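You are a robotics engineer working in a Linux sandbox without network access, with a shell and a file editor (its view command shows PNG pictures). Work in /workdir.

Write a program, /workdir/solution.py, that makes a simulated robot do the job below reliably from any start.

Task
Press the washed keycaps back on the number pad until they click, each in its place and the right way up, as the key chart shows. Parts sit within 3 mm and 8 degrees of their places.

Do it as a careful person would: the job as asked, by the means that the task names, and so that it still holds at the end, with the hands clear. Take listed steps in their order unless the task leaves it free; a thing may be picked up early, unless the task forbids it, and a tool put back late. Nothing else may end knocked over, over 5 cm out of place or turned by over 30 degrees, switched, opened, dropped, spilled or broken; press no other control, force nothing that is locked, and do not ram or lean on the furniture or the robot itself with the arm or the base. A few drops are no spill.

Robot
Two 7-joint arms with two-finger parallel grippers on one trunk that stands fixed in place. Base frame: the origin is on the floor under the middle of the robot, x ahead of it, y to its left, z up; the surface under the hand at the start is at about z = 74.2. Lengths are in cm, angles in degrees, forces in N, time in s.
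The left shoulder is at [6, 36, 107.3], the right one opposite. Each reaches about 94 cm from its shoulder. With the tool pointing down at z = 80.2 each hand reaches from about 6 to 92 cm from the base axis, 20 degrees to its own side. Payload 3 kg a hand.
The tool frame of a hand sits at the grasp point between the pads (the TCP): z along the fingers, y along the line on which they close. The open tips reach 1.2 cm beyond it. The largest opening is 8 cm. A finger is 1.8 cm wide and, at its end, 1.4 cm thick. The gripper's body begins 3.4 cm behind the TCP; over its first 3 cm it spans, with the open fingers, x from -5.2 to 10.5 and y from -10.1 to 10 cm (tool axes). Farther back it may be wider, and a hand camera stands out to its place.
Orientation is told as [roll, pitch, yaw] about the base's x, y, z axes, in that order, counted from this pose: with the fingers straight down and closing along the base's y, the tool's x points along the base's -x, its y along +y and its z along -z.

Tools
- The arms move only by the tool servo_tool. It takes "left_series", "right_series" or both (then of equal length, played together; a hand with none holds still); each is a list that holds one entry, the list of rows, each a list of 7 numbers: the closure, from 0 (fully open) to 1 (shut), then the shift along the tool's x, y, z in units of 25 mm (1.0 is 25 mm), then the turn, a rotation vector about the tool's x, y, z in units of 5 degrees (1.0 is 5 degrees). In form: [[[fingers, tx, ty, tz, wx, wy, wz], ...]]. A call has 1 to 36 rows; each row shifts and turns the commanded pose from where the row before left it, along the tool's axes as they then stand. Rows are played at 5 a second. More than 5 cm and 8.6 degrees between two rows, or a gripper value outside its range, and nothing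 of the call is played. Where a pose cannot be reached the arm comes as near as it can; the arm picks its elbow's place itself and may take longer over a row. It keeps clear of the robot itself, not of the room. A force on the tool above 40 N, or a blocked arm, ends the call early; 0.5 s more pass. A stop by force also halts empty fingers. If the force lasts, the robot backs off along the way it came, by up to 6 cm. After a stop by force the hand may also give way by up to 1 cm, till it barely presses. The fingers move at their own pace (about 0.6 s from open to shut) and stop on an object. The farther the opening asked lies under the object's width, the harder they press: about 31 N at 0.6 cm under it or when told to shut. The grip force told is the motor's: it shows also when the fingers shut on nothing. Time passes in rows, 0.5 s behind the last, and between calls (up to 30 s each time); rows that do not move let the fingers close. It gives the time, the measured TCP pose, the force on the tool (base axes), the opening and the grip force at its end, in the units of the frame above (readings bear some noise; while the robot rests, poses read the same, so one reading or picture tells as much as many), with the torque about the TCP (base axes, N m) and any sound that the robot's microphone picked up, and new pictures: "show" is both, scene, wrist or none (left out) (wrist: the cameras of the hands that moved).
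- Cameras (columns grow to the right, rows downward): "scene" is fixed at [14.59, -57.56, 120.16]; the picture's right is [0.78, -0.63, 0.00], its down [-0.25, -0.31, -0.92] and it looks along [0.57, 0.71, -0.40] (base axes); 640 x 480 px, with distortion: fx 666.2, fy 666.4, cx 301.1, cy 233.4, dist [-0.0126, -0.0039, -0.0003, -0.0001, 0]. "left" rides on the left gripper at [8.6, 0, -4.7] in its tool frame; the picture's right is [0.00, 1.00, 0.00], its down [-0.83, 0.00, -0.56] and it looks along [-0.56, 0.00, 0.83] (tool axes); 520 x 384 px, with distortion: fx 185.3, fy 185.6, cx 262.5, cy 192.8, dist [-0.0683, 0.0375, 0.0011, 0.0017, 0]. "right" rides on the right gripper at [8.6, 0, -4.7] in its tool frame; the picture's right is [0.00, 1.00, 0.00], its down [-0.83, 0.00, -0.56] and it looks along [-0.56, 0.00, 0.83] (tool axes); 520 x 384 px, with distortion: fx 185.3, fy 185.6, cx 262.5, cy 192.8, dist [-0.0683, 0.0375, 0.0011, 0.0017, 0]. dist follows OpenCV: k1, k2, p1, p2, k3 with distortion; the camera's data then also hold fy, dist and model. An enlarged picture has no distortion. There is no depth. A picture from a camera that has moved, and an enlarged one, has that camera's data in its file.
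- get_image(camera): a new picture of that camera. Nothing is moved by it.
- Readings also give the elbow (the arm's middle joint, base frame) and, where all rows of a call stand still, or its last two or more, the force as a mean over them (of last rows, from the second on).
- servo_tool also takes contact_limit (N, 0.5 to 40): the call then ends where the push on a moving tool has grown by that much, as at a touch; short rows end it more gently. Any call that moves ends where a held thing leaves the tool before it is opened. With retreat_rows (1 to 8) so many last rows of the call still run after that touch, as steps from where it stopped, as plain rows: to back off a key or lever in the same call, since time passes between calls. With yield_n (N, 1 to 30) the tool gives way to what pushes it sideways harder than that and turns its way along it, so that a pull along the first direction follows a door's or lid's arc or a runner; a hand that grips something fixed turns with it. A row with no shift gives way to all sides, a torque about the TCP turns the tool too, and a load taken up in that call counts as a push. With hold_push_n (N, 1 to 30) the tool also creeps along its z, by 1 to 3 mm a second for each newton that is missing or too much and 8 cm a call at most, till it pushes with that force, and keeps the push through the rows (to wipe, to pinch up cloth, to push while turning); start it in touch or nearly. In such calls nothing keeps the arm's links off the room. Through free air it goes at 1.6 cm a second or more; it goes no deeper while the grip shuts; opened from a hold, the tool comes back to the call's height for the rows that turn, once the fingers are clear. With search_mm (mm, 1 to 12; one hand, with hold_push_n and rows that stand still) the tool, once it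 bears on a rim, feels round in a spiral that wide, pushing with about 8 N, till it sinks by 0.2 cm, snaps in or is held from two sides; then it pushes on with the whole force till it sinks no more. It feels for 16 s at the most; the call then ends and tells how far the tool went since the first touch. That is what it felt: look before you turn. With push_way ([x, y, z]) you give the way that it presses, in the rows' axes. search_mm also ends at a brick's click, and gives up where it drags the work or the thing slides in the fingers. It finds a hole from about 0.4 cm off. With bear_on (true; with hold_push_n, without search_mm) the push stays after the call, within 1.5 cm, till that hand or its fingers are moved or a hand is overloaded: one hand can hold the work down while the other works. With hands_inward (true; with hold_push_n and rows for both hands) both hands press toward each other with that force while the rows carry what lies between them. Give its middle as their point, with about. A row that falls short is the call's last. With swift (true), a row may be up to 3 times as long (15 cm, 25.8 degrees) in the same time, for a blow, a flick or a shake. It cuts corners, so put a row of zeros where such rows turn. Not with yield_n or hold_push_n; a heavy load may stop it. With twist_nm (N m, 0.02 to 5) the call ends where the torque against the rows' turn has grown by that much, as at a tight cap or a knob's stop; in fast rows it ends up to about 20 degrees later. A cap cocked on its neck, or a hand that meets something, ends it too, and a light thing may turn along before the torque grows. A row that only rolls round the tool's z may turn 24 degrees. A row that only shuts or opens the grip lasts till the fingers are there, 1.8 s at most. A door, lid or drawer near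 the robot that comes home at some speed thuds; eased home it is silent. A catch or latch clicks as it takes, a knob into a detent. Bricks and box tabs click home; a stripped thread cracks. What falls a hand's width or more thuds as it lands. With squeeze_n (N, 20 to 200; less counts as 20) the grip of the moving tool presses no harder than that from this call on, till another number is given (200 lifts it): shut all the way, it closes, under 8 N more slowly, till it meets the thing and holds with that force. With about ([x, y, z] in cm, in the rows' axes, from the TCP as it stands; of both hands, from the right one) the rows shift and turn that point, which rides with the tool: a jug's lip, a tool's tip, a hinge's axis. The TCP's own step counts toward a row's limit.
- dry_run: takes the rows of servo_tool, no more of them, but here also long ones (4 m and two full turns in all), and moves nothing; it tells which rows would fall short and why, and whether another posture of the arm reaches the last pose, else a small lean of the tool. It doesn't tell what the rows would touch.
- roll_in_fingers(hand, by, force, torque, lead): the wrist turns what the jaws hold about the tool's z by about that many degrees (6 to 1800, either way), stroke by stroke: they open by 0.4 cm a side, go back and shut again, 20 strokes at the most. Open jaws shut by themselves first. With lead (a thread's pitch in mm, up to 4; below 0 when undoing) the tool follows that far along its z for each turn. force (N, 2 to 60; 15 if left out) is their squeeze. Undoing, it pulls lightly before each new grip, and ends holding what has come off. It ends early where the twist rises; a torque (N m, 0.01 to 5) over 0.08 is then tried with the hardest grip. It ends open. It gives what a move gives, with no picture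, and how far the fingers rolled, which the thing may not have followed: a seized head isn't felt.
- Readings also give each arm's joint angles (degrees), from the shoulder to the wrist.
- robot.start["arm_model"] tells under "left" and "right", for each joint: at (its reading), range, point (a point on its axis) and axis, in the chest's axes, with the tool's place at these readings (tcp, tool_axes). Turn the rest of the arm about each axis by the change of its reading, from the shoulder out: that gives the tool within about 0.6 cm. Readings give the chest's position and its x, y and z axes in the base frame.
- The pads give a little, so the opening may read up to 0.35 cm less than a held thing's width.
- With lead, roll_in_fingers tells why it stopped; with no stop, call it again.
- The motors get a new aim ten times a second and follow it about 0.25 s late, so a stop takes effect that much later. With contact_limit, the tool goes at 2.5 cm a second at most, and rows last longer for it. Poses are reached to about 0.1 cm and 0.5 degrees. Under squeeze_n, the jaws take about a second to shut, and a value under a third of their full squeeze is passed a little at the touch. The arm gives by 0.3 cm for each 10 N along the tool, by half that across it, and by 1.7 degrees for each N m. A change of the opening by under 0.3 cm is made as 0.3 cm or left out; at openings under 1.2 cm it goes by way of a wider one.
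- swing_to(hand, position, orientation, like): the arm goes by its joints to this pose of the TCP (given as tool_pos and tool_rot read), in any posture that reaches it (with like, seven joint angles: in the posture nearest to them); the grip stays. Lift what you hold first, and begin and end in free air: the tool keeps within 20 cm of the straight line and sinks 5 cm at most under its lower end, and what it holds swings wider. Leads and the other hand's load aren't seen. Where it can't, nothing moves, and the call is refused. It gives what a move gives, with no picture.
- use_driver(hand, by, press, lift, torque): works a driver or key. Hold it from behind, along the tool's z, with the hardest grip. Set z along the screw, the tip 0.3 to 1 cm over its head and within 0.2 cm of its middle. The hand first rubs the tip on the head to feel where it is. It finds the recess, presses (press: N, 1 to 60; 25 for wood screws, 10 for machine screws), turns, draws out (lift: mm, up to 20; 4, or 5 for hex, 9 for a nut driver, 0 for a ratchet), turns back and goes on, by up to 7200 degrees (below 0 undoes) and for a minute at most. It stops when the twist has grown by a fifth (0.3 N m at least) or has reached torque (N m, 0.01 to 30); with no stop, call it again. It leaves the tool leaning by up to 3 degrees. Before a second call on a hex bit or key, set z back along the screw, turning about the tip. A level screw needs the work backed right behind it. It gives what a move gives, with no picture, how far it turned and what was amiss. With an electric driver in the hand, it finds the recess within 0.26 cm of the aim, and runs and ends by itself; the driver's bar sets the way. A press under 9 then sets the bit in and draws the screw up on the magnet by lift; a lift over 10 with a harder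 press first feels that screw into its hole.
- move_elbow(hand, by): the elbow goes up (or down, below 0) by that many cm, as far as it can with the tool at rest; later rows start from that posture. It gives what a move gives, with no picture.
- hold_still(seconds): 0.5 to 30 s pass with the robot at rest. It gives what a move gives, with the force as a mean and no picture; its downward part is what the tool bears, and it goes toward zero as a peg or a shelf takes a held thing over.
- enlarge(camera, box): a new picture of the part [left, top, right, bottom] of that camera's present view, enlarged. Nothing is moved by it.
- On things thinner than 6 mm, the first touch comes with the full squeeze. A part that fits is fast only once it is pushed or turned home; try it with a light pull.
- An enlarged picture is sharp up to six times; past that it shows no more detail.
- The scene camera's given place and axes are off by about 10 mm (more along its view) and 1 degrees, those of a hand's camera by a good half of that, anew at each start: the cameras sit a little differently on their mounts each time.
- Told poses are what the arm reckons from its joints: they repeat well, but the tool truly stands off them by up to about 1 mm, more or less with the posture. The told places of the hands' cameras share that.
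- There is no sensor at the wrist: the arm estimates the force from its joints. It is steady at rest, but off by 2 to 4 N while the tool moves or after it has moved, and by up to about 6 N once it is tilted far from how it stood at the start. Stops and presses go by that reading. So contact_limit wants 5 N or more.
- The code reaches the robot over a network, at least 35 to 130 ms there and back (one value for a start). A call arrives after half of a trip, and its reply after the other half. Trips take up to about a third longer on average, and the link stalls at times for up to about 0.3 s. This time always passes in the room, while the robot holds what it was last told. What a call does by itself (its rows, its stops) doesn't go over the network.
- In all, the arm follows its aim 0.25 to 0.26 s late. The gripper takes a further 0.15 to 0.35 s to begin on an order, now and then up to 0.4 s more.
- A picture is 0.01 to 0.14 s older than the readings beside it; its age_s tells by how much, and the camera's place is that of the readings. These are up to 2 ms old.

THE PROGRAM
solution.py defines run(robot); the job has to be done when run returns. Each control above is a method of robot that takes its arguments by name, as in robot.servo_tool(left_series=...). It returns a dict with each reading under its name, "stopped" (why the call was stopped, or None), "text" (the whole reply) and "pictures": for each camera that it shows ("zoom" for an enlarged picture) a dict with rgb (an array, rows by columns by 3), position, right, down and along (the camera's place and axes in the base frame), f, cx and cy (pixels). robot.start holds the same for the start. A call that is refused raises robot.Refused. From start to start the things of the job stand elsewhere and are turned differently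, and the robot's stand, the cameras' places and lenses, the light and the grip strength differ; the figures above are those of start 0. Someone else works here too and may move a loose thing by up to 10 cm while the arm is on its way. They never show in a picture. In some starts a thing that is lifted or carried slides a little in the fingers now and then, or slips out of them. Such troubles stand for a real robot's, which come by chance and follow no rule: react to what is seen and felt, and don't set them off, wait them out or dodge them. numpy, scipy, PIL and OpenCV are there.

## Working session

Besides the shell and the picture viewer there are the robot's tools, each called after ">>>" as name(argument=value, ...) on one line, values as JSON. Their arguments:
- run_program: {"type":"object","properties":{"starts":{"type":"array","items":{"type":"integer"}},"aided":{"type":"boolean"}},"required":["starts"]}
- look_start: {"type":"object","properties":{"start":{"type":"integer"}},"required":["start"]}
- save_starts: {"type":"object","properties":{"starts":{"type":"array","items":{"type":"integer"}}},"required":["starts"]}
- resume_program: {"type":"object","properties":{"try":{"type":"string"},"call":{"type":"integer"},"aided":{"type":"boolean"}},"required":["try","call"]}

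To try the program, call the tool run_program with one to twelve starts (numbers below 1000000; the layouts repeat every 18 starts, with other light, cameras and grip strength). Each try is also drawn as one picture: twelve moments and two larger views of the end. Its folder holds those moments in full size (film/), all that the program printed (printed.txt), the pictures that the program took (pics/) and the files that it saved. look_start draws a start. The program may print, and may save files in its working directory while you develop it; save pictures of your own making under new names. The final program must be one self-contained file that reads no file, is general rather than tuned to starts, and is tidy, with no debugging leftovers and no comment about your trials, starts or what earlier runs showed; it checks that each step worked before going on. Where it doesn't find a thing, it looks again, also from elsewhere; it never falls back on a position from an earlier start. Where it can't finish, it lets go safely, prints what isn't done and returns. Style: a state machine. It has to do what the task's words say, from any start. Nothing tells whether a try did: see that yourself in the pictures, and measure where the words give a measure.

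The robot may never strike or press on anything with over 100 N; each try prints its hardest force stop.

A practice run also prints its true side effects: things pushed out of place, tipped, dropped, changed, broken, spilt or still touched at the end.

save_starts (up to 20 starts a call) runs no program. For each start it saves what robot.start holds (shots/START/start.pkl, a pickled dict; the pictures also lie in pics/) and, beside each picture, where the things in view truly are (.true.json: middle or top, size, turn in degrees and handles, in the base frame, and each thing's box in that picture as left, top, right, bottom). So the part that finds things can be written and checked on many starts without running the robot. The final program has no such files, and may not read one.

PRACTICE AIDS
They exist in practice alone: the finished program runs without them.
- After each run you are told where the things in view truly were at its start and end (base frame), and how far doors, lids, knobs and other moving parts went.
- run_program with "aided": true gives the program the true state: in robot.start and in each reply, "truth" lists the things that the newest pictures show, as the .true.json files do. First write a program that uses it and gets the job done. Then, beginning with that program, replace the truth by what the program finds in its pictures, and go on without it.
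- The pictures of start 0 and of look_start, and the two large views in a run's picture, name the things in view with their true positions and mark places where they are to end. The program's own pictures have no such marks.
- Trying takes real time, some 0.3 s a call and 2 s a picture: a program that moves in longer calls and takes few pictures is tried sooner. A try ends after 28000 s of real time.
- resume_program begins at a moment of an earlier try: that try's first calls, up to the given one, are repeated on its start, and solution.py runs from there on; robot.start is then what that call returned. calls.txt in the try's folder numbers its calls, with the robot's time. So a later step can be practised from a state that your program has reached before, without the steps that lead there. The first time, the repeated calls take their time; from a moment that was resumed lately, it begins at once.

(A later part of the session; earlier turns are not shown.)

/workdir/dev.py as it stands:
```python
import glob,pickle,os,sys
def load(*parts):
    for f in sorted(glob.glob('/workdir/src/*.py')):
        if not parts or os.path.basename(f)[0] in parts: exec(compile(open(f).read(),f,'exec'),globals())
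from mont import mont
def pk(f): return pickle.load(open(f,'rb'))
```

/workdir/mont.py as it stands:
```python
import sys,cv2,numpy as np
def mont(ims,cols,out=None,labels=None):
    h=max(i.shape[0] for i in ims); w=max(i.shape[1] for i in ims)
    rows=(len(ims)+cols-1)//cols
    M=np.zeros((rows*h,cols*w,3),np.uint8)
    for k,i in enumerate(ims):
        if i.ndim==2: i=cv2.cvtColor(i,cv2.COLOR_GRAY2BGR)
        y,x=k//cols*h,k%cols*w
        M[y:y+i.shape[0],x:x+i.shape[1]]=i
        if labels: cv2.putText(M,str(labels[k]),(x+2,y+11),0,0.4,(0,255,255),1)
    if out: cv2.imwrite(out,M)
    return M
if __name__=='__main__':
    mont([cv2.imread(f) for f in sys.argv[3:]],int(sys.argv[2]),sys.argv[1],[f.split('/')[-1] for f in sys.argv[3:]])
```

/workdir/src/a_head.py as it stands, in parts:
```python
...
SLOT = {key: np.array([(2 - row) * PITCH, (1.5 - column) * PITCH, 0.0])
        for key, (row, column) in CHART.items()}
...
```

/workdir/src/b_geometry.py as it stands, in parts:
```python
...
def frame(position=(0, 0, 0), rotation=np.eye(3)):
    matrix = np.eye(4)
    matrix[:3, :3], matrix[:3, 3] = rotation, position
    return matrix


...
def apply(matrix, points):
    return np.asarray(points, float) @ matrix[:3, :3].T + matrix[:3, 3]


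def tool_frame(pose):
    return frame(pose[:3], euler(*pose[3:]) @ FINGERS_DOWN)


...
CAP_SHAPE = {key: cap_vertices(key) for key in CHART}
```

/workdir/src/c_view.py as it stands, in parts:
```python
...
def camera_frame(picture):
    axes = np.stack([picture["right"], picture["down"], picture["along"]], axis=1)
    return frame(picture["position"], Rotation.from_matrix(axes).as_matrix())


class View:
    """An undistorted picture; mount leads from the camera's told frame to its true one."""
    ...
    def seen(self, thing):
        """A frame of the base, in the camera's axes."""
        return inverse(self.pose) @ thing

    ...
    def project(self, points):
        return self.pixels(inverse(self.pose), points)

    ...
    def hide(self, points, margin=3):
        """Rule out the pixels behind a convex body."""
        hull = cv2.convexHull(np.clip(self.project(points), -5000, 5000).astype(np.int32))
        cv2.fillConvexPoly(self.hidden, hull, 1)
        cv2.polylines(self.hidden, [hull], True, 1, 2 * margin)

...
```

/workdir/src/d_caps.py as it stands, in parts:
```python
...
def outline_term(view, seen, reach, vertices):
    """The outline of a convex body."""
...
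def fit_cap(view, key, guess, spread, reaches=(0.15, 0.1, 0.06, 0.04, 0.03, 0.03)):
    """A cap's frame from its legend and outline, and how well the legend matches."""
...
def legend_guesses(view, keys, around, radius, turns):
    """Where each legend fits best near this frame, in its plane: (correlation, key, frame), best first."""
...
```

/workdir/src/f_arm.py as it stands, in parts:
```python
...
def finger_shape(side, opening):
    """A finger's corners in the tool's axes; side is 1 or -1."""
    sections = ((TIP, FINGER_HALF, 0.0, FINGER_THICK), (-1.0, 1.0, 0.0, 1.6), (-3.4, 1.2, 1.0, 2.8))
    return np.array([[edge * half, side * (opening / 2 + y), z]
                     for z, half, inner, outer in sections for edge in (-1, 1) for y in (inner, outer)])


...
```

>>> run_program(starts=[12])

```text
start 12: the program ran to its end; ended at 202 s after 133 calls; force stops 0; side effects: none; picture: runs/012_start12/film.png
truly, at the start (base frame, cm): slash keycap middle [66.6, 16.8, 74.8], turned 138.0 degrees; star keycap middle [63.2, 12.2, 74.8], turned 98.0 degrees; minus keycap middle [50.4, 7.2, 74.6], turned -114.0 degrees; seven keycap middle [56.7, -0.6, 74.8], turned 129.0 degrees; eight keycap middle [64.9, 23.2, 74.8], turned -78.0 degrees; nine keycap middle [58.9, -26.6, 74.8], turned 82.0 degrees; plus keycap middle [54.2, 17.9, 74.8], turned 93.0 degrees; four keycap middle [62.9, 37.4, 74.8], turned 117.0 degrees; five keycap middle [47.7, 24.5, 74.6], turned -145.0 degrees; six keycap middle [70.5, -27.6, 74.8], turned 102.0 degrees; one keycap middle [74.1, -8.8, 74.8], turned 72.0 degrees; two keycap middle [59.4, 23.2, 74.8], turned -113.0 degrees; three keycap middle [48.9, -11.8, 74.6], turned 79.0 degrees; enter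 keycap middle [72.6, -18.6, 74.8], turned -158.0 degrees; zero keycap middle [62.9, -17.0, 74.8], turned 141.0 degrees; point keycap middle [60.2, -8.9, 74.8], turned 172.0 degrees
truly, at the end (base frame, cm): slash keycap middle [66.6, 16.8, 74.8], turned 138.0 degrees; star keycap middle [63.2, 12.2, 74.8], turned 98.0 degrees; minus keycap middle [50.4, 7.2, 74.6], turned -114.0 degrees; seven keycap middle [56.7, -0.6, 74.8], turned 129.0 degrees; eight keycap middle [64.9, 23.2, 74.8], turned -78.0 degrees; nine keycap middle [58.9, -26.6, 74.8], turned 82.0 degrees; plus keycap middle [54.2, 17.9, 74.8], turned 93.0 degrees; four keycap middle [62.9, 37.4, 74.8], turned 117.0 degrees; five keycap middle [47.7, 24.5, 74.6], turned -145.0 degrees; six keycap middle [70.5, -27.6, 74.8], turned 102.0 degrees; one keycap middle [74.1, -8.8, 74.8], turned 72.0 degrees; two keycap middle [59.4, 23.2, 74.8], turned -113.0 degrees; three keycap middle [48.9, -11.8, 74.6], turned 79.0 degrees; enter keycap middle [72.6, -18.6, 74.8], turned -158.0 degrees; zero keycap middle [62.9, -17.0, 74.8], turned 141.0 degrees; point keycap middle [60.2, -8.9, 74.8], turned 172.0 degrees
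 0.004 0.019] [(6, -2, 7), (3, -3, 2), (3, -3, 2), (3, -3, 2), (3, -3, 2), (4, -3, 2)]
hold rms [0.005 0.019 0.005] sd [0.004 0.008 0.004] [(1, -3, 1), (0, -1, 0), (0, -2, 0), (0, -1, 0)]
hold rms [0.009 0.022 0.035] sd [0.004 0.022 0.03 ] [(0, -4, 7), (-1, 1, 0), (-1, 1, 0), (-1, 1, 0)]
reroll fast rms [0.041 0.023 0.026] sd [0.026 0.022 0.025] [(3, -1, 1), (7, -4, 3), (3, 1, -1), (8, -2, 2), (5, -1, 3), (3, 1, -5), (-1, 4, -2), (3, -2, -1), (1, 1, -1), (5, -4, -2), (0, -1, -3), (2, 0, -4)]
reroll slow rms [0.028 0.021 0.024] sd [0.016 0.013 0.024] [(3, -4, 3), (3, -4, 1), (4, 0, 1), (2, -2, -3), (0, -1, 0), (5, -3, 2), (3, -1, -3), (1, -1, 2), (0, -1, -3), (2, -1, 1), (0, 0, 3), (4, -2, 4)]
reroll tiny rms [0.049 0.02  0.05 ] sd [0.003 0.    0.   ] [(5, -2, 5), (5, -2, 5), (5, -2, 5), (5, -2, 5), (5, -2, 5), (5, -2, 5), (5, -2, 5), (5, -2, 5), (5, -2, 5), (5, -2, 5), (5, -2, 5), (4, -2, 5)]
reroll spiral rms [0.032 0.025 0.059] sd [0.03  0.023 0.026] [(-4, 2, 2), (0, 1, 5), (5, -1, 3), (0, -4, 1), (-3, 0, 5), (1, -1, 9), (3, 1, 9), (5, -1, 8), (1, 0, 6), (4, -6, 5)]
gain 0.3 rms [0.043 0.045 0.072] sd [0.039 0.045 0.039] [(4, -4, 16), (6, -4, 4), (6, -5, 6), (-3, 5, 4), (-3, 5, 3), (-3, 5, 4), (4, -4, 5), (4, -4, 6)]
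gain 0.3 rms [0.036 0.034 0.041] sd [0.035 0.032 0.041] [(2, -3, 5), (1, -3, 4), (2, -3, 5), (1, -2, 5), (-4, -2, -2), (-5, -2, -4), (-5, -2, -4), (5, 7, -3)]
gain 0.3 rms [0.027 0.054 0.018] sd [0.013 0.049 0.004] [(3, 5, -1), (3, 5, -1), (3, 6, -2), (3, 5, -2), (3, 5, -2), (3, 5, -2), (2, -7, -2), (-1, -5, -2)]
gain 0.5 rms [0.044 0.051 0.047] sd [0.039 0.051 0.047] [(-6, -2, 4), (-7, -2, 4), (1, 7, -6), (3, -10, -4), (-5, 0, 6), (-5, -1, 5), (0, 7, -5), (3, -1, -2)]
gain 0.5 rms [0.04  0.044 0.051] sd [0.031 0.042 0.051] [(-4, -5, -3), (-4, -5, -3), (-4, -5, -2), (1, 4, -7), (1, 3, 4), (-5, -4, 4), (2, 5, -5), (-7, -4, 9)]
gain 0.5 rms [0.041 0.039 0.011] sd [0.04  0.039 0.01 ] [(-6, -8, -2), (2, 2, 1), (1, 1, 1), (1, 1, 1), (1, 1, 1), (1, 1, 1), (-9, -6, 0), (3, 4, 0)]
gain 0.75 rms [0.035 0.039 0.032] sd [0.035 0.038 0.032] [(-2, 6, -4), (-2, 6, -4), (6, 0, -4), (3, -3, 5), (-3, 1, 1), (-3, 1, 1), (-3, 1, 1), (4, -6, 2)]
gain 0.75 rms [0.041 0.033 0.035] sd [0.04  0.03  0.034] [(9, -8, -3), (1, -1, -1), (1, -1, -2), (1, -1, -1), (1, -1, -2), (-7, 4, 8), (1, -2, -3), (1, -1, -2)]
gain 0.75 rms [0.042 0.035 0.048] sd [0.042 0.035 0.048] [(-1, -2, -4), (6, 6, -2), (1, -1, -2), (1, -1, -2), (0, 1, 7), (0, -3, -4), (0, -3, -3), (-10, 6, 9)]
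```

```bash
cd /workdir; cat runs/012_start12/printed.txt | sed 's/, /,/g'
```

```text
still rms [0.038 0.029 0.034] sd [0.011 0.004 0.019] [(6,-2,7),(3,-3,2),(3,-3,2),(3,-3,2),(3,-3,2),(4,-3,2)]
hold rms [0.005 0.019 0.005] sd [0.004 0.008 0.004] [(1,-3,1),(0,-1,0),(0,-2,0),(0,-1,0)]
hold rms [0.009 0.022 0.035] sd [0.004 0.022 0.03 ] [(0,-4,7),(-1,1,0),(-1,1,0),(-1,1,0)]
reroll fast rms [0.041 0.023 0.026] sd [0.026 0.022 0.025] [(3,-1,1),(7,-4,3),(3,1,-1),(8,-2,2),(5,-1,3),(3,1,-5),(-1,4,-2),(3,-2,-1),(1,1,-1),(5,-4,-2),(0,-1,-3),(2,0,-4)]
reroll slow rms [0.028 0.021 0.024] sd [0.016 0.013 0.024] [(3,-4,3),(3,-4,1),(4,0,1),(2,-2,-3),(0,-1,0),(5,-3,2),(3,-1,-3),(1,-1,2),(0,-1,-3),(2,-1,1),(0,0,3),(4,-2,4)]
reroll tiny rms [0.049 0.02  0.05 ] sd [0.003 0.    0.   ] [(5,-2,5),(5,-2,5),(5,-2,5),(5,-2,5),(5,-2,5),(5,-2,5),(5,-2,5),(5,-2,5),(5,-2,5),(5,-2,5),(5,-2,5),(4,-2,5)]
reroll spiral rms [0.032 0.025 0.059] sd [0.03  0.023 0.026] [(-4,2,2),(0,1,5),(5,-1,3),(0,-4,1),(-3,0,5),(1,-1,9),(3,1,9),(5,-1,8),(1,0,6),(4,-6,5)]
gain 0.3 rms [0.043 0.045 0.072] sd [0.039 0.045 0.039] [(4,-4,16),(6,-4,4),(6,-5,6),(-3,5,4),(-3,5,3),(-3,5,4),(4,-4,5),(4,-4,6)]
gain 0.3 rms [0.036 0.034 0.041] sd [0.035 0.032 0.041] [(2,-3,5),(1,-3,4),(2,-3,5),(1,-2,5),(-4,-2,-2),(-5,-2,-4),(-5,-2,-4),(5,7,-3)]
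gain 0.3 rms [0.027 0.054 0.018] sd [0.013 0.049 0.004] [(3,5,-1),(3,5,-1),(3,6,-2),(3,5,-2),(3,5,-2),(3,5,-2),(2,-7,-2),(-1,-5,-2)]
gain 0.5 rms [0.044 0.051 0.047] sd [0.039 0.051 0.047] [(-6,-2,4),(-7,-2,4),(1,7,-6),(3,-10,-4),(-5,0,6),(-5,-1,5),(0,7,-5),(3,-1,-2)]
gain 0.5 rms [0.04  0.044 0.051] sd [0.031 0.042 0.051] [(-4,-5,-3),(-4,-5,-3),(-4,-5,-2),(1,4,-7),(1,3,4),(-5,-4,4),(2,5,-5),(-7,-4,9)]
gain 0.5 rms [0.041 0.039 0.011] sd [0.04  0.039 0.01 ] [(-6,-8,-2),(2,2,1),(1,1,1),(1,1,1),(1,1,1),(1,1,1),(-9,-6,0),(3,4,0)]
gain 0.75 rms [0.035 0.039 0.032] sd [0.035 0.038 0.032] [(-2,6,-4),(-2,6,-4),(6,0,-4),(3,-3,5),(-3,1,1),(-3,1,1),(-3,1,1),(4,-6,2)]
gain 0.75 rms [0.041 0.033 0.035] sd [0.04  0.03  0.034] [(9,-8,-3),(1,-1,-1),(1,-1,-2),(1,-1,-1),(1,-1,-2),(-7,4,8),(1,-2,-3),(1,-1,-2)]
gain 0.75 rms [0.042 0.035 0.048] sd [0.042 0.035 0.048] [(-1,-2,-4),(6,6,-2),(1,-1,-2),(1,-1,-2),(0,1,7),(0,-3,-4),(0,-3,-3),(-10,6,9)]
```

```bash
cd /workdir && cat > vw.py <<'E'
import dev,glob,sys; dev.load('a','b','c','d','f'); from dev import *
np.set_printoptions(suppress=True,linewidth=200,precision=3)
def tool_of(p): r=p['read']; h=p['hand']; return tool_frame(np.r_[r[h+'_tool_pos'],r[h+'_tool_rot']])
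def view_of(f):
    p=pk(f); T=tool_of(p); v=View(p,T@p['camera'] if 'camera' in p else camera_frame(p),p.get('mount',np.eye(4)))
    for s in(-1,1): v.hide(apply(T,finger_shape(s,p['read'][p['hand']+'_opening'])))
    return p,T,v
def pic(v,gain=1.3):
    im=np.clip((v.tone-40)*gain,0,255).astype(np.uint8)[...,::-1].copy()
    cv2.drawContours(im,cv2.findContours(v.hidden,cv2.RETR_LIST,cv2.CHAIN_APPROX_NONE)[0],-1,(0,255,255),1); return im
def dots(im,px,c=(0,255,0)):
    for q in px: cv2.circle(im,tuple(np.round(np.clip(q,-999,999)*8).astype(int)),7,c,-1,cv2.LINE_AA,3)
E
python3 - <<'E'
from vw import *
fs=sorted(glob.glob('runs/011_start12/*.pkl')); g=lambda t:[f for f in fs if t in f]
L=[g('after_star')[-1],g('after_eight')[-1],g('after_two')[-1],g('held_slash')[-1],g('held_star')[0],g('held_eight')[0],g('hover_two')[0],g('low_two')[0],g('low_five')[1]]
ims=[]
for f in L:
    p,T,v=view_of(f); im=pic(v); ims.append(im)
    if 'held_' in f:
        key=f.split('_')[-1][:-4]; c,m=fit_cap(v,key,T@p['pred'],[.2,.2,.2,2,2,2]); dots(im,v.project(apply(c,CAP_SHAPE[key]))); dots(im,outline_term(v,v.seen(c),.03,CAP_SHAPE[key]).pixels,(0,0,255))
    if 'after_star' in f:
        seat=p['pad']@frame(SLOT[p['slot']]); gs=legend_guesses(v,['star'],seat,1.5,range(-24,25,8)); print(gs[0][0],fit_cap(v,'star',gs[0][2],[.5,.5,.5,15,15,10]))
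mont(ims,3,'v/a.png',[f.split('/')[-1] for f in L])
E
```

```text
0.6551147699356079 (array([[ 0.995,  0.046, -0.084, 66.784],
       [-0.039,  0.996,  0.084,  5.737],
       [ 0.088, -0.08 ,  0.993, 75.739],
       [ 0.   ,  0.   ,  0.   ,  1.   ]]), 0.3403049988379131)
```

View /workdir/v/a.png

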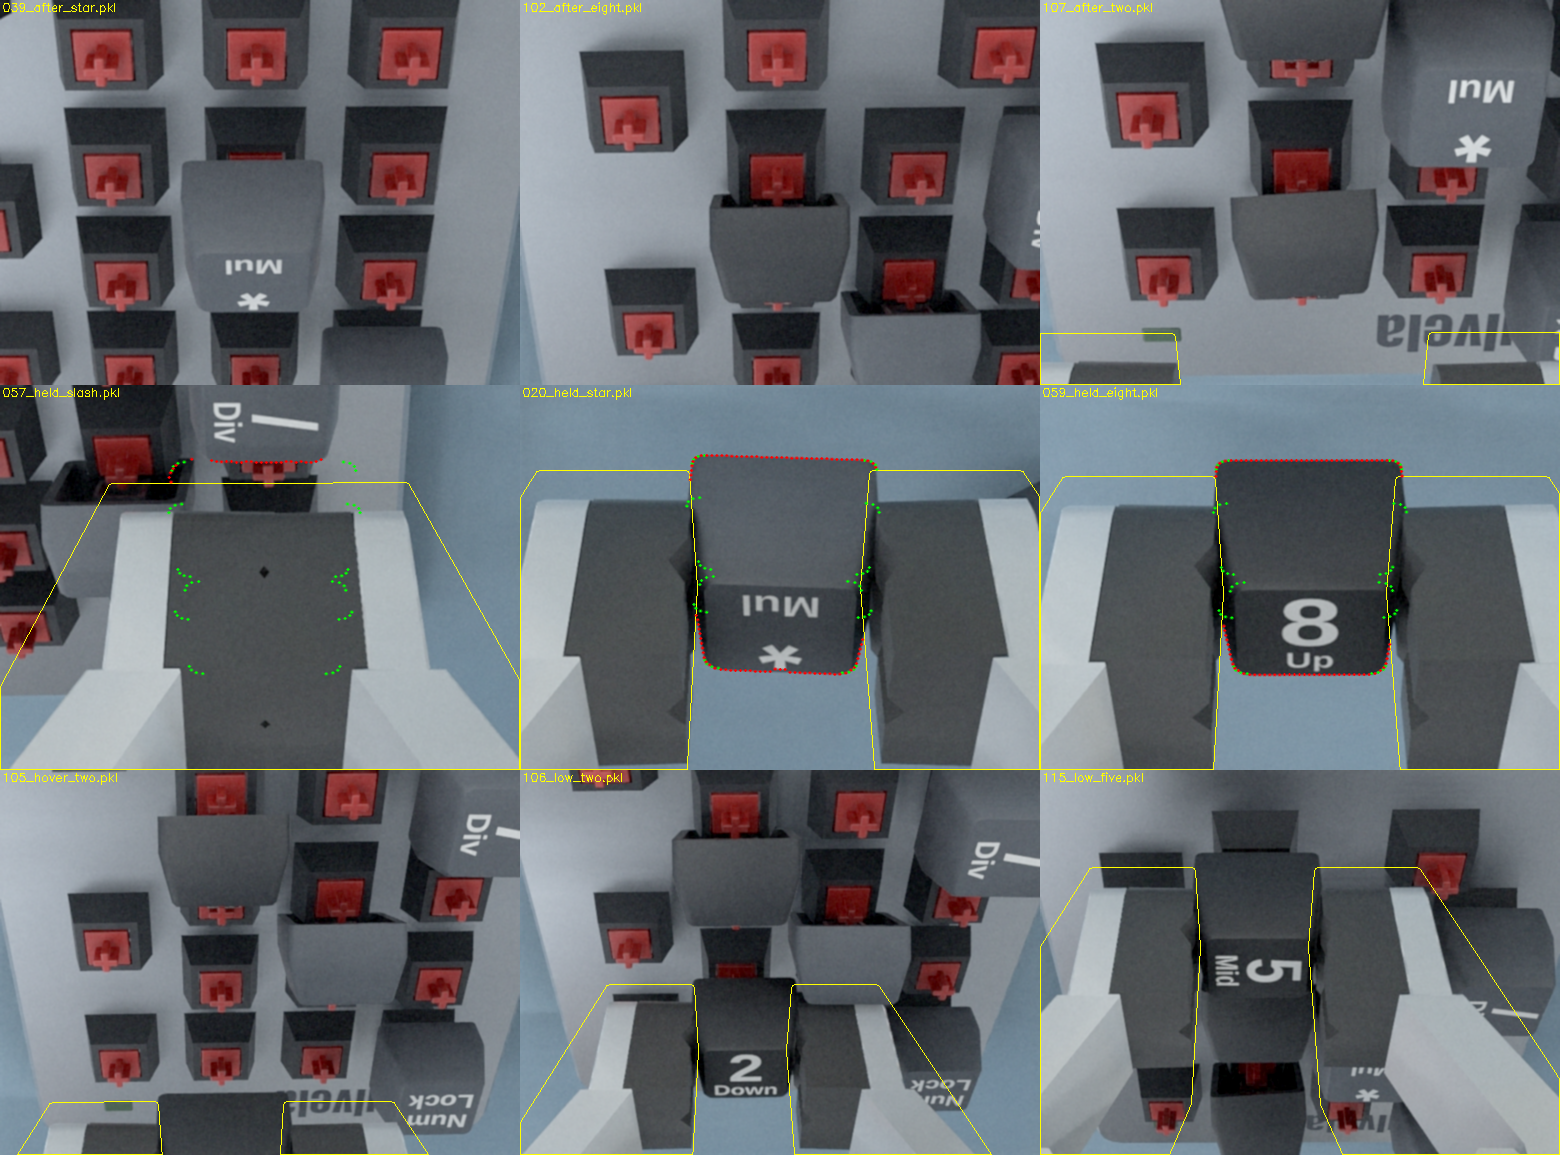

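```bash
cd /workdir && ls && cat src/a_head.py src/b_geometry.py src/c_view.py
```

```text
base.py
cal1.py
ch1.py
ch2.py
ch3.py
chk1.py
chk2.py
cls1.py
dev.py
e1.py
e2.py
e3.py
exp_common.py
g2.pkl
geo1.py
geo2.py
geo3.py
lay.pkl
lay1.py
leg1.py
legends_gray.pkl
mk.sh
mont.py
mounts0.pkl
pics
runs
shape1.py
shape2.py
shots
show.sh
solution.py
src
start0
tab.py
truth.pkl
v
vw.py
x0.npy
"""Press the loose keycaps back onto the number pad.

Lengths are in cm, angles in degrees. The axes of the pad and of a cap: x toward
the top of the legend, y to its left, z up. The pad's origin is the middle of its
key grid, level with the red sliders; a cap's origin is the middle of its rim.
A hand pose is (x, y, z, roll, pitch, yaw), with the yaw unwrapped.
"""
import base64
import copy
import itertools
import zlib
from collections import namedtuple

import cv2
import numpy as np
from scipy import ndimage
from scipy.spatial.transform import Rotation

# The key chart: row and column of the middle of each key.
CHART = {
    "numlock": (0, 0), "slash": (0, 1), "star": (0, 2), "minus": (0, 3),
    "seven": (1, 0), "eight": (1, 1), "nine": (1, 2), "plus": (1.5, 3),
    "four": (2, 0), "five": (2, 1), "six": (2, 2),
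    "one": (3, 0), "two": (3, 1), "three": (3, 2), "enter": (3.5, 3),
    "zero": (4, 0.5), "point": (4, 2),
}
FITTED = "numlock"
KEYS = [key for key in CHART if key != FITTED]
PITCH = 1.905
SLOT = {key: np.array([(2 - row) * PITCH, (1.5 - column) * PITCH, 0.0])
        for key, (row, column) in CHART.items()}

# Shapes of the parts.
CAP_HEIGHT = 1.2
CAP_HALF = {key: np.array([0.9, 0.9]) for key in CHART}
CAP_HALF.update(plus=np.array([1.852, 0.9]), enter=np.array([1.852, 0.9]),
                zero=np.array([0.9, 1.852]))
SKIRT, TOP_INSET, CAP_CORNER = 0.5, 0.18, 0.125
LEGEND_HEIGHT = 1.27
SEAT = -0.07  # a seated cap's rim
GRIP_HEIGHT = 0.28
SLIDER_HALF = 0.364
STEM_HALF, STEM_HEIGHT = 0.21, 0.38
PAD_BOX = ((-5.65, 6.85), (-4.75, 4.75), (-2.0, CAP_HEIGHT))
SLIDER_HEIGHT = 2.02  # over the mat
BOARD_LEAN, BOARD_PITCH, BOARD_GRID_MIDDLE = 30.0, 4.7, 13.0
STAND = ((0, -15, 0), (0, 15, 0), (20, -15, 0), (20, 15, 0), (16, -15, 27), (16, 15, 27))
TABLE = 74.2  # about; measured anew at the pad

# The robot, in the tool's axes.
TIP, FINGER_HALF, FINGER_THICK, FULL_OPENING = 1.2, 0.9, 1.4, 8.0
HAND_BOXES = (((-3.3, 3.3), (-10.3, 10.3), (-11.0, -3.4)),  # gripper
              ((3.3, 10.8), (-2.2, 2.2), (-9.0, -3.0)),  # camera
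              ((-5.0, 5.0), (-5.0, 5.0), (-26.0, -11.0)))  # wrist
ARM_LENGTH, WRIST_OFFSET, WRIST_TO_TCP = 71.9, 8.8, 20.7
ROW_UNITS = np.array([2.5, 2.5, 2.5, 5.0, 5.0, 5.0])
MOST_ROWS, MOST_ZOOM = 36, 6
SPARE_REACH, SPARE_GAP = 0.7, 0.6
CRUISE_HEIGHT = 6.3  # of the TCP over the table

EDGE_NOISE = 0.8  # pixels
LEGEND_NOISE = 0.15  # of its contrast
LEAST_MATCH = 0.9


# ---------------------------------------------------------------- geometry

FINGERS_DOWN = np.diag([-1.0, 1.0, -1.0])


def frame(position=(0, 0, 0), rotation=np.eye(3)):
    matrix = np.eye(4)
    matrix[:3, :3], matrix[:3, 3] = rotation, position
    return matrix


def euler(roll, pitch, yaw):
    return Rotation.from_euler("xyz", [roll, pitch, yaw], degrees=True).as_matrix()


def level(position, yaw):
    return frame(position, euler(0, 0, yaw))


def nudge(change):
    """The frame for a shift and a rotation vector."""
    return frame(change[:3], Rotation.from_rotvec(change[3:], degrees=True).as_matrix())


def difference(first, second):
    """The nudge that takes the first frame to the second, in the axes of the first."""
    step = inverse(first) @ second
    return np.r_[step[:3, 3], Rotation.from_matrix(step[:3, :3]).as_rotvec(degrees=True)]


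def inverse(matrix):
    return frame(-matrix[:3, 3] @ matrix[:3, :3], matrix[:3, :3].T)


def apply(matrix, points):
    return np.asarray(points, float) @ matrix[:3, :3].T + matrix[:3, 3]


def tool_frame(pose):
    return frame(pose[:3], euler(*pose[3:]) @ FINGERS_DOWN)


def tool_pose(matrix, near_yaw):
    angles = Rotation.from_matrix(matrix[:3, :3] @ FINGERS_DOWN).as_euler("xyz", degrees=True)
    return np.r_[matrix[:3, 3], angles[:2], near_yaw + wrap(angles[2] - near_yaw)]


def wrap(angle):
    return (angle + 180.0) % 360.0 - 180.0


def heading(vector):
    return np.degrees(np.arctan2(vector[1], vector[0]))


def direction(angle):
    return np.array([np.cos(np.radians(angle)), np.sin(np.radians(angle)), 0.0])


def tilt_of(matrix):
    return np.degrees(np.arccos(np.clip(matrix[2, 2], -1, 1)))


def apart(first, second):
    """Distance seen from above."""
    return float(np.hypot(first[0] - second[0], first[1] - second[1]))


def corners(box):
    return np.array(list(itertools.product(*box)), float)


def cap_vertices(key):
    points = []
    for height, inset in ((0, 0), (SKIRT, 0), (CAP_HEIGHT, TOP_INSET)):
        for quarter in range(4):
            middle = np.sign(direction(45 + 90 * quarter)[:2]) * (CAP_HALF[key] - inset - CAP_CORNER)
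            for angle in (0, 30, 60, 90):
                points.append([*(middle + CAP_CORNER * direction(90 * quarter + angle)[:2]), height])
    return np.array(points)


CAP_SHAPE = {key: cap_vertices(key) for key in CHART}


# ---------------------------------------------------------------- pictures and fitting

def camera_frame(picture):
    axes = np.stack([picture["right"], picture["down"], picture["along"]], axis=1)
    return frame(picture["position"], Rotation.from_matrix(axes).as_matrix())


class View:
    """An undistorted picture; mount leads from the camera's told frame to its true one."""

    def __init__(self, picture, told, mount):
        self.rgb = picture["rgb"].astype(np.float32)
        self.told = told
        self.pose = self.told @ mount
        self.focal = float(picture["f"])
        self.centre = np.array([picture["cx"], picture["cy"]], float)
        self.size = np.array(self.rgb.shape[1::-1])
        smooth = cv2.GaussianBlur(self.rgb, (0, 0), 0.8)
        self.red = smooth[..., 0] - smooth[..., 1:].max(axis=2)
        self.tone = 16.0 * np.sqrt(smooth + 4.0)
        self.grey = smooth.mean(axis=2)
        self.hidden = np.zeros(self.rgb.shape[:2], np.uint8)

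    def seen(self, thing):
        """A frame of the base, in the camera's axes."""
        return inverse(self.pose) @ thing

    def pixels(self, seen, points):
        local = apply(seen, points)
        return local[..., :2] / np.maximum(local[..., 2:], 0.1) * self.focal + self.centre

    def project(self, points):
        return self.pixels(inverse(self.pose), points)

    def scale(self, seen):
        """Pixels for each cm at a thing."""
        return self.focal / max(seen[2, 3], 1.0)

    def on_plane(self, pixels, height):
        rays = np.c_[(pixels - self.centre) / self.focal, np.ones(len(pixels))] @ self.pose[:3, :3].T
        origin = self.pose[:3, 3]
        return origin + rays * ((height - origin[2]) / rays[:, 2:])

    def hide(self, points, margin=3):
        """Rule out the pixels behind a convex body."""
        hull = cv2.convexHull(np.clip(self.project(points), -5000, 5000).astype(np.int32))
        cv2.fillConvexPoly(self.hidden, hull, 1)
        cv2.polylines(self.hidden, [hull], True, 1, 2 * margin)

    def shows(self, pixels, margin=2):
        inside = ((pixels >= margin) & (pixels < self.size - 1 - margin)).all(axis=-1)
        index = np.clip(np.round(pixels), 0, self.size - 1).astype(int)
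        return inside & (self.hidden[index[..., 1], index[..., 0]] == 0)


def sample(image, pixels):
    return cv2.remap(image, pixels.astype(np.float32), None, cv2.INTER_LINEAR,
                     borderMode=cv2.BORDER_REPLICATE)


class Term:
    """What a picture tells of some points of a thing; called with the thing's frame, it gives the misfits."""

    def __init__(self, view, points, weights, pixels, expected, match=0.0):
        self.view, self.points, self.weights, self.pixels = view, points, weights, pixels
        self.expected, self.match = expected, match

    def __call__(self, seen):
        return ((self.view.pixels(seen, self.points) - self.pixels) * self.weights).sum(axis=1)

    def met(self, seen):
        return int((np.abs(self(seen)) < 2).sum())


def no_term(view):
    return Term(view, np.zeros((0, 3)), np.zeros((0, 2)), np.zeros((0, 2)), 0)


def edge_term(view, seen, points, normals, image, reach, least):
    """The strongest edges along the normals: falling ones in a plain image, any in a coloured one."""
    pixels = view.pixels(seen, points)
    shown = view.shows(pixels)
    if not shown.any():
        return no_term(view)
    points, pixels, normals = points[shown], pixels[shown], normals[shown]
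    span = int(np.ceil(2 * max(reach * view.scale(seen), 1.5))) + 3
    steps = np.arange(-span, span + 1) / 2
    line = pixels[:, None] + normals[:, None] * steps[:, None]
    along = np.c_[-normals[:, 1], normals[:, 0]][:, None]
    profile = sum(sample(image, line + side * along) for side in (-1.5, 0, 1.5)) / 3
    slope = profile[:, :-4] - profile[:, 4:]
    slope = slope if image.ndim == 2 else np.linalg.norm(slope, axis=2)
    peak = slope[:, 1:-1].argmax(axis=1) + 1
    before, best, after = (slope[np.arange(len(peak)), peak + k] for k in (-1, 0, 1))
    fine = 0.25 * (before - after) / np.minimum(before - 2 * best + after, -1e-6)
    good = (best > least) & (best >= before) & (best >= after)
    found = pixels + normals * (steps[peak + 2] + fine)[:, None]
    return Term(view, points[good], normals[good] / EDGE_NOISE, found[good], len(points))


def solve(misfits, start, spread, rounds=3):
    """Robust Gauss-Newton; each parameter has a prior of this spread around zero."""
    values, spread = np.array(start, float), np.asarray(spread, float)
    free = np.flatnonzero(spread > 0)
    for _ in range(rounds):
        misfit = misfits(values)
        slopes = np.stack([(misfits(values + 1e-2 * np.eye(len(values))[k]) - misfit) / 1e-2
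                           for k in free], axis=1)
        weighted = slopes / (1.0 + misfit ** 2)[:, None]
        normal = weighted.T @ slopes + np.diag(spread[free] ** -2.0)
        values[free] -= np.linalg.solve(normal, weighted.T @ misfit + values[free] / spread[free] ** 2)
    return values


def refine(guess, spread, views, features, reaches):
    """Fit a thing's frame; features(view, seen, reach) gives its misfit terms in a view."""
    change = np.zeros(6)
    for reach in reaches:
        terms = [(view.seen(guess), term) for view in views
                 for term in features(view, view.seen(guess @ nudge(change)), reach)]

        def misfits(values):
            step = nudge(values)
            return np.concatenate([term(seen @ step) for seen, term in terms])

        change = solve(misfits, change, spread)
    return guess @ nudge(change)


# ---------------------------------------------------------------- the pad

def slider_edges(view, seen, reach, keys=KEYS):
    """The outlines of the red sliders, where their stems don't stand before them."""
    if not keys:
        return no_term(view)
    sides = np.array([direction(angle) for angle in (0, 90, 180, 270)]).repeat(6, axis=0)
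    tangents = np.c_[-sides[:, 1], sides[:, 0], sides[:, 2]]
    outline = SLIDER_HALF * (sides + tangents * np.tile([-0.75, -0.5, -0.2, 0.2, 0.5, 0.75], 4)[:, None])
    slots = np.array([SLOT[key] for key in keys]).repeat(len(outline), axis=0)
    outline, sides, tangents = (np.tile(each, (len(keys), 1)) for each in (outline, sides, tangents))
    rays = inverse(seen)[:3, 3] - slots - outline
    passing = outline[:, None] + (rays / rays[:, 2:])[:, None] * np.linspace(0, STEM_HEIGHT, 6)[:, None]
    clear = np.linalg.norm(passing[..., :2], axis=2).min(axis=1) > STEM_HALF + 0.07
    points, sides, tangents = (slots + outline)[clear], sides[clear], tangents[clear]
    pixels = view.pixels(seen, points)
    along = view.pixels(seen, points + 0.01 * tangents) - pixels
    normals = np.c_[along[:, 1], -along[:, 0]] / np.linalg.norm(along, axis=1)[:, None]
    normals *= np.sign(((view.pixels(seen, points + 0.01 * sides) - pixels) * normals).sum(axis=1))[:, None]
    return edge_term(view, seen, points, normals, view.red, reach, 6.0)


def red_spots(view):
    """The middles of the red spots in a picture, in pixels."""
    smooth = cv2.GaussianBlur(view.rgb, (0, 0), 1.0)
    red, green, blue = smooth.transpose(2, 0, 1)
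    mask = (view.red > 12) & (red > 1.35 * np.maximum(green, blue)) & (green - blue < 0.2 * (red - blue))
    mask = cv2.morphologyEx((mask & (view.hidden == 0)).astype(np.uint8), cv2.MORPH_CLOSE, np.ones((3, 3)))
    _, _, stats, middles = cv2.connectedComponentsWithStats(mask)
    areas = stats[1:, cv2.CC_STAT_AREA]
    large = areas > 0.25 * np.median(areas[areas >= 6]) if (areas >= 6).any() else areas >= 6
    return middles[1:][large]


def match_grid(view, height, yaws):
    """Lay the key grid over the red spots: (sliders met, the pad's frame as this view has it)."""
    spots = red_spots(view)
    if len(spots) < 3:
        return 0, None
    grid = np.array([SLOT[key][:2] for key in KEYS])
    best = (np.inf,)
    for level_z in height + np.arange(-1.5, 1.6, 0.5):
        found = view.on_plane(spots, level_z + 0.1)[:, :2]
        anchors = found[np.argsort(np.linalg.norm(found - np.median(found, axis=0), axis=1))[:3]]
        for yaw in yaws:
            turned = grid @ euler(0, 0, yaw)[:2, :2].T
            shifts = (anchors[:, None] - turned).reshape(-1, 2)
            gaps = np.linalg.norm((shifts[:, None] + turned)[:, :, None] - found, axis=3)
            cost = np.minimum(gaps.min(axis=2), 0.6).sum(axis=1)
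            if cost.min() < best[0]:
                best = (cost.min(), gaps[cost.argmin()], level([*shifts[cost.argmin()], level_z], yaw))
    _, gaps, guess = best
    met = gaps.min(axis=1) < 0.6
    points = np.c_[grid[met], np.full(met.sum(), 0.1)]
    targets = spots[gaps.argmin(axis=1)[met]]
    seen = view.seen(guess)
    change = solve(lambda values: (view.pixels(seen @ nudge(values), points) - targets).ravel() / 3,
                   np.zeros(6), [1, 1, 1, 1, 1, 5], rounds=6)
    return int(met.sum()), guess @ nudge(change)


def fit_mount(views, sights):
    """From the pad as each view has it: the camera's mount, the pad's frame, the share of edges met."""
    def unpack(values):
        return nudge(values[:6]), first @ nudge(np.r_[values[6:9], 0, 0, values[9]])

    def seen_in(values):
        mount, pad = unpack(values)
        return [inverse(view.told @ mount) @ pad for view in views]

    first = level(sights[0][:3, 3], heading(sights[0][:, 0]))
    spread = [0.8, 0.8, 0.8, 1, 1, 1, 3, 3, 3, 5]
    grid = np.array([SLOT[key] for key in KEYS])
    targets = [view.project(apply(sight, grid)) for view, sight in zip(views, sights)]
    values = np.zeros(10)
    for noise in (60, 10, 2):
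        values = solve(lambda v: np.concatenate([(view.pixels(seen, grid) - target).ravel() / noise
                                                 for view, seen, target in zip(views, seen_in(v), targets)]),
                       values, spread, rounds=4)
    for reach in (0.15, 0.08, 0.06):
        terms = [slider_edges(view, seen, reach) for view, seen in zip(views, seen_in(values))]
        values = solve(lambda v: np.concatenate([term(seen) for term, seen in zip(terms, seen_in(v))]),
                       values, spread)
    met = sum(term.met(seen) for term, seen in zip(terms, seen_in(values)))
    return *unpack(values), met / max(sum(term.expected for term in terms), 1)
```

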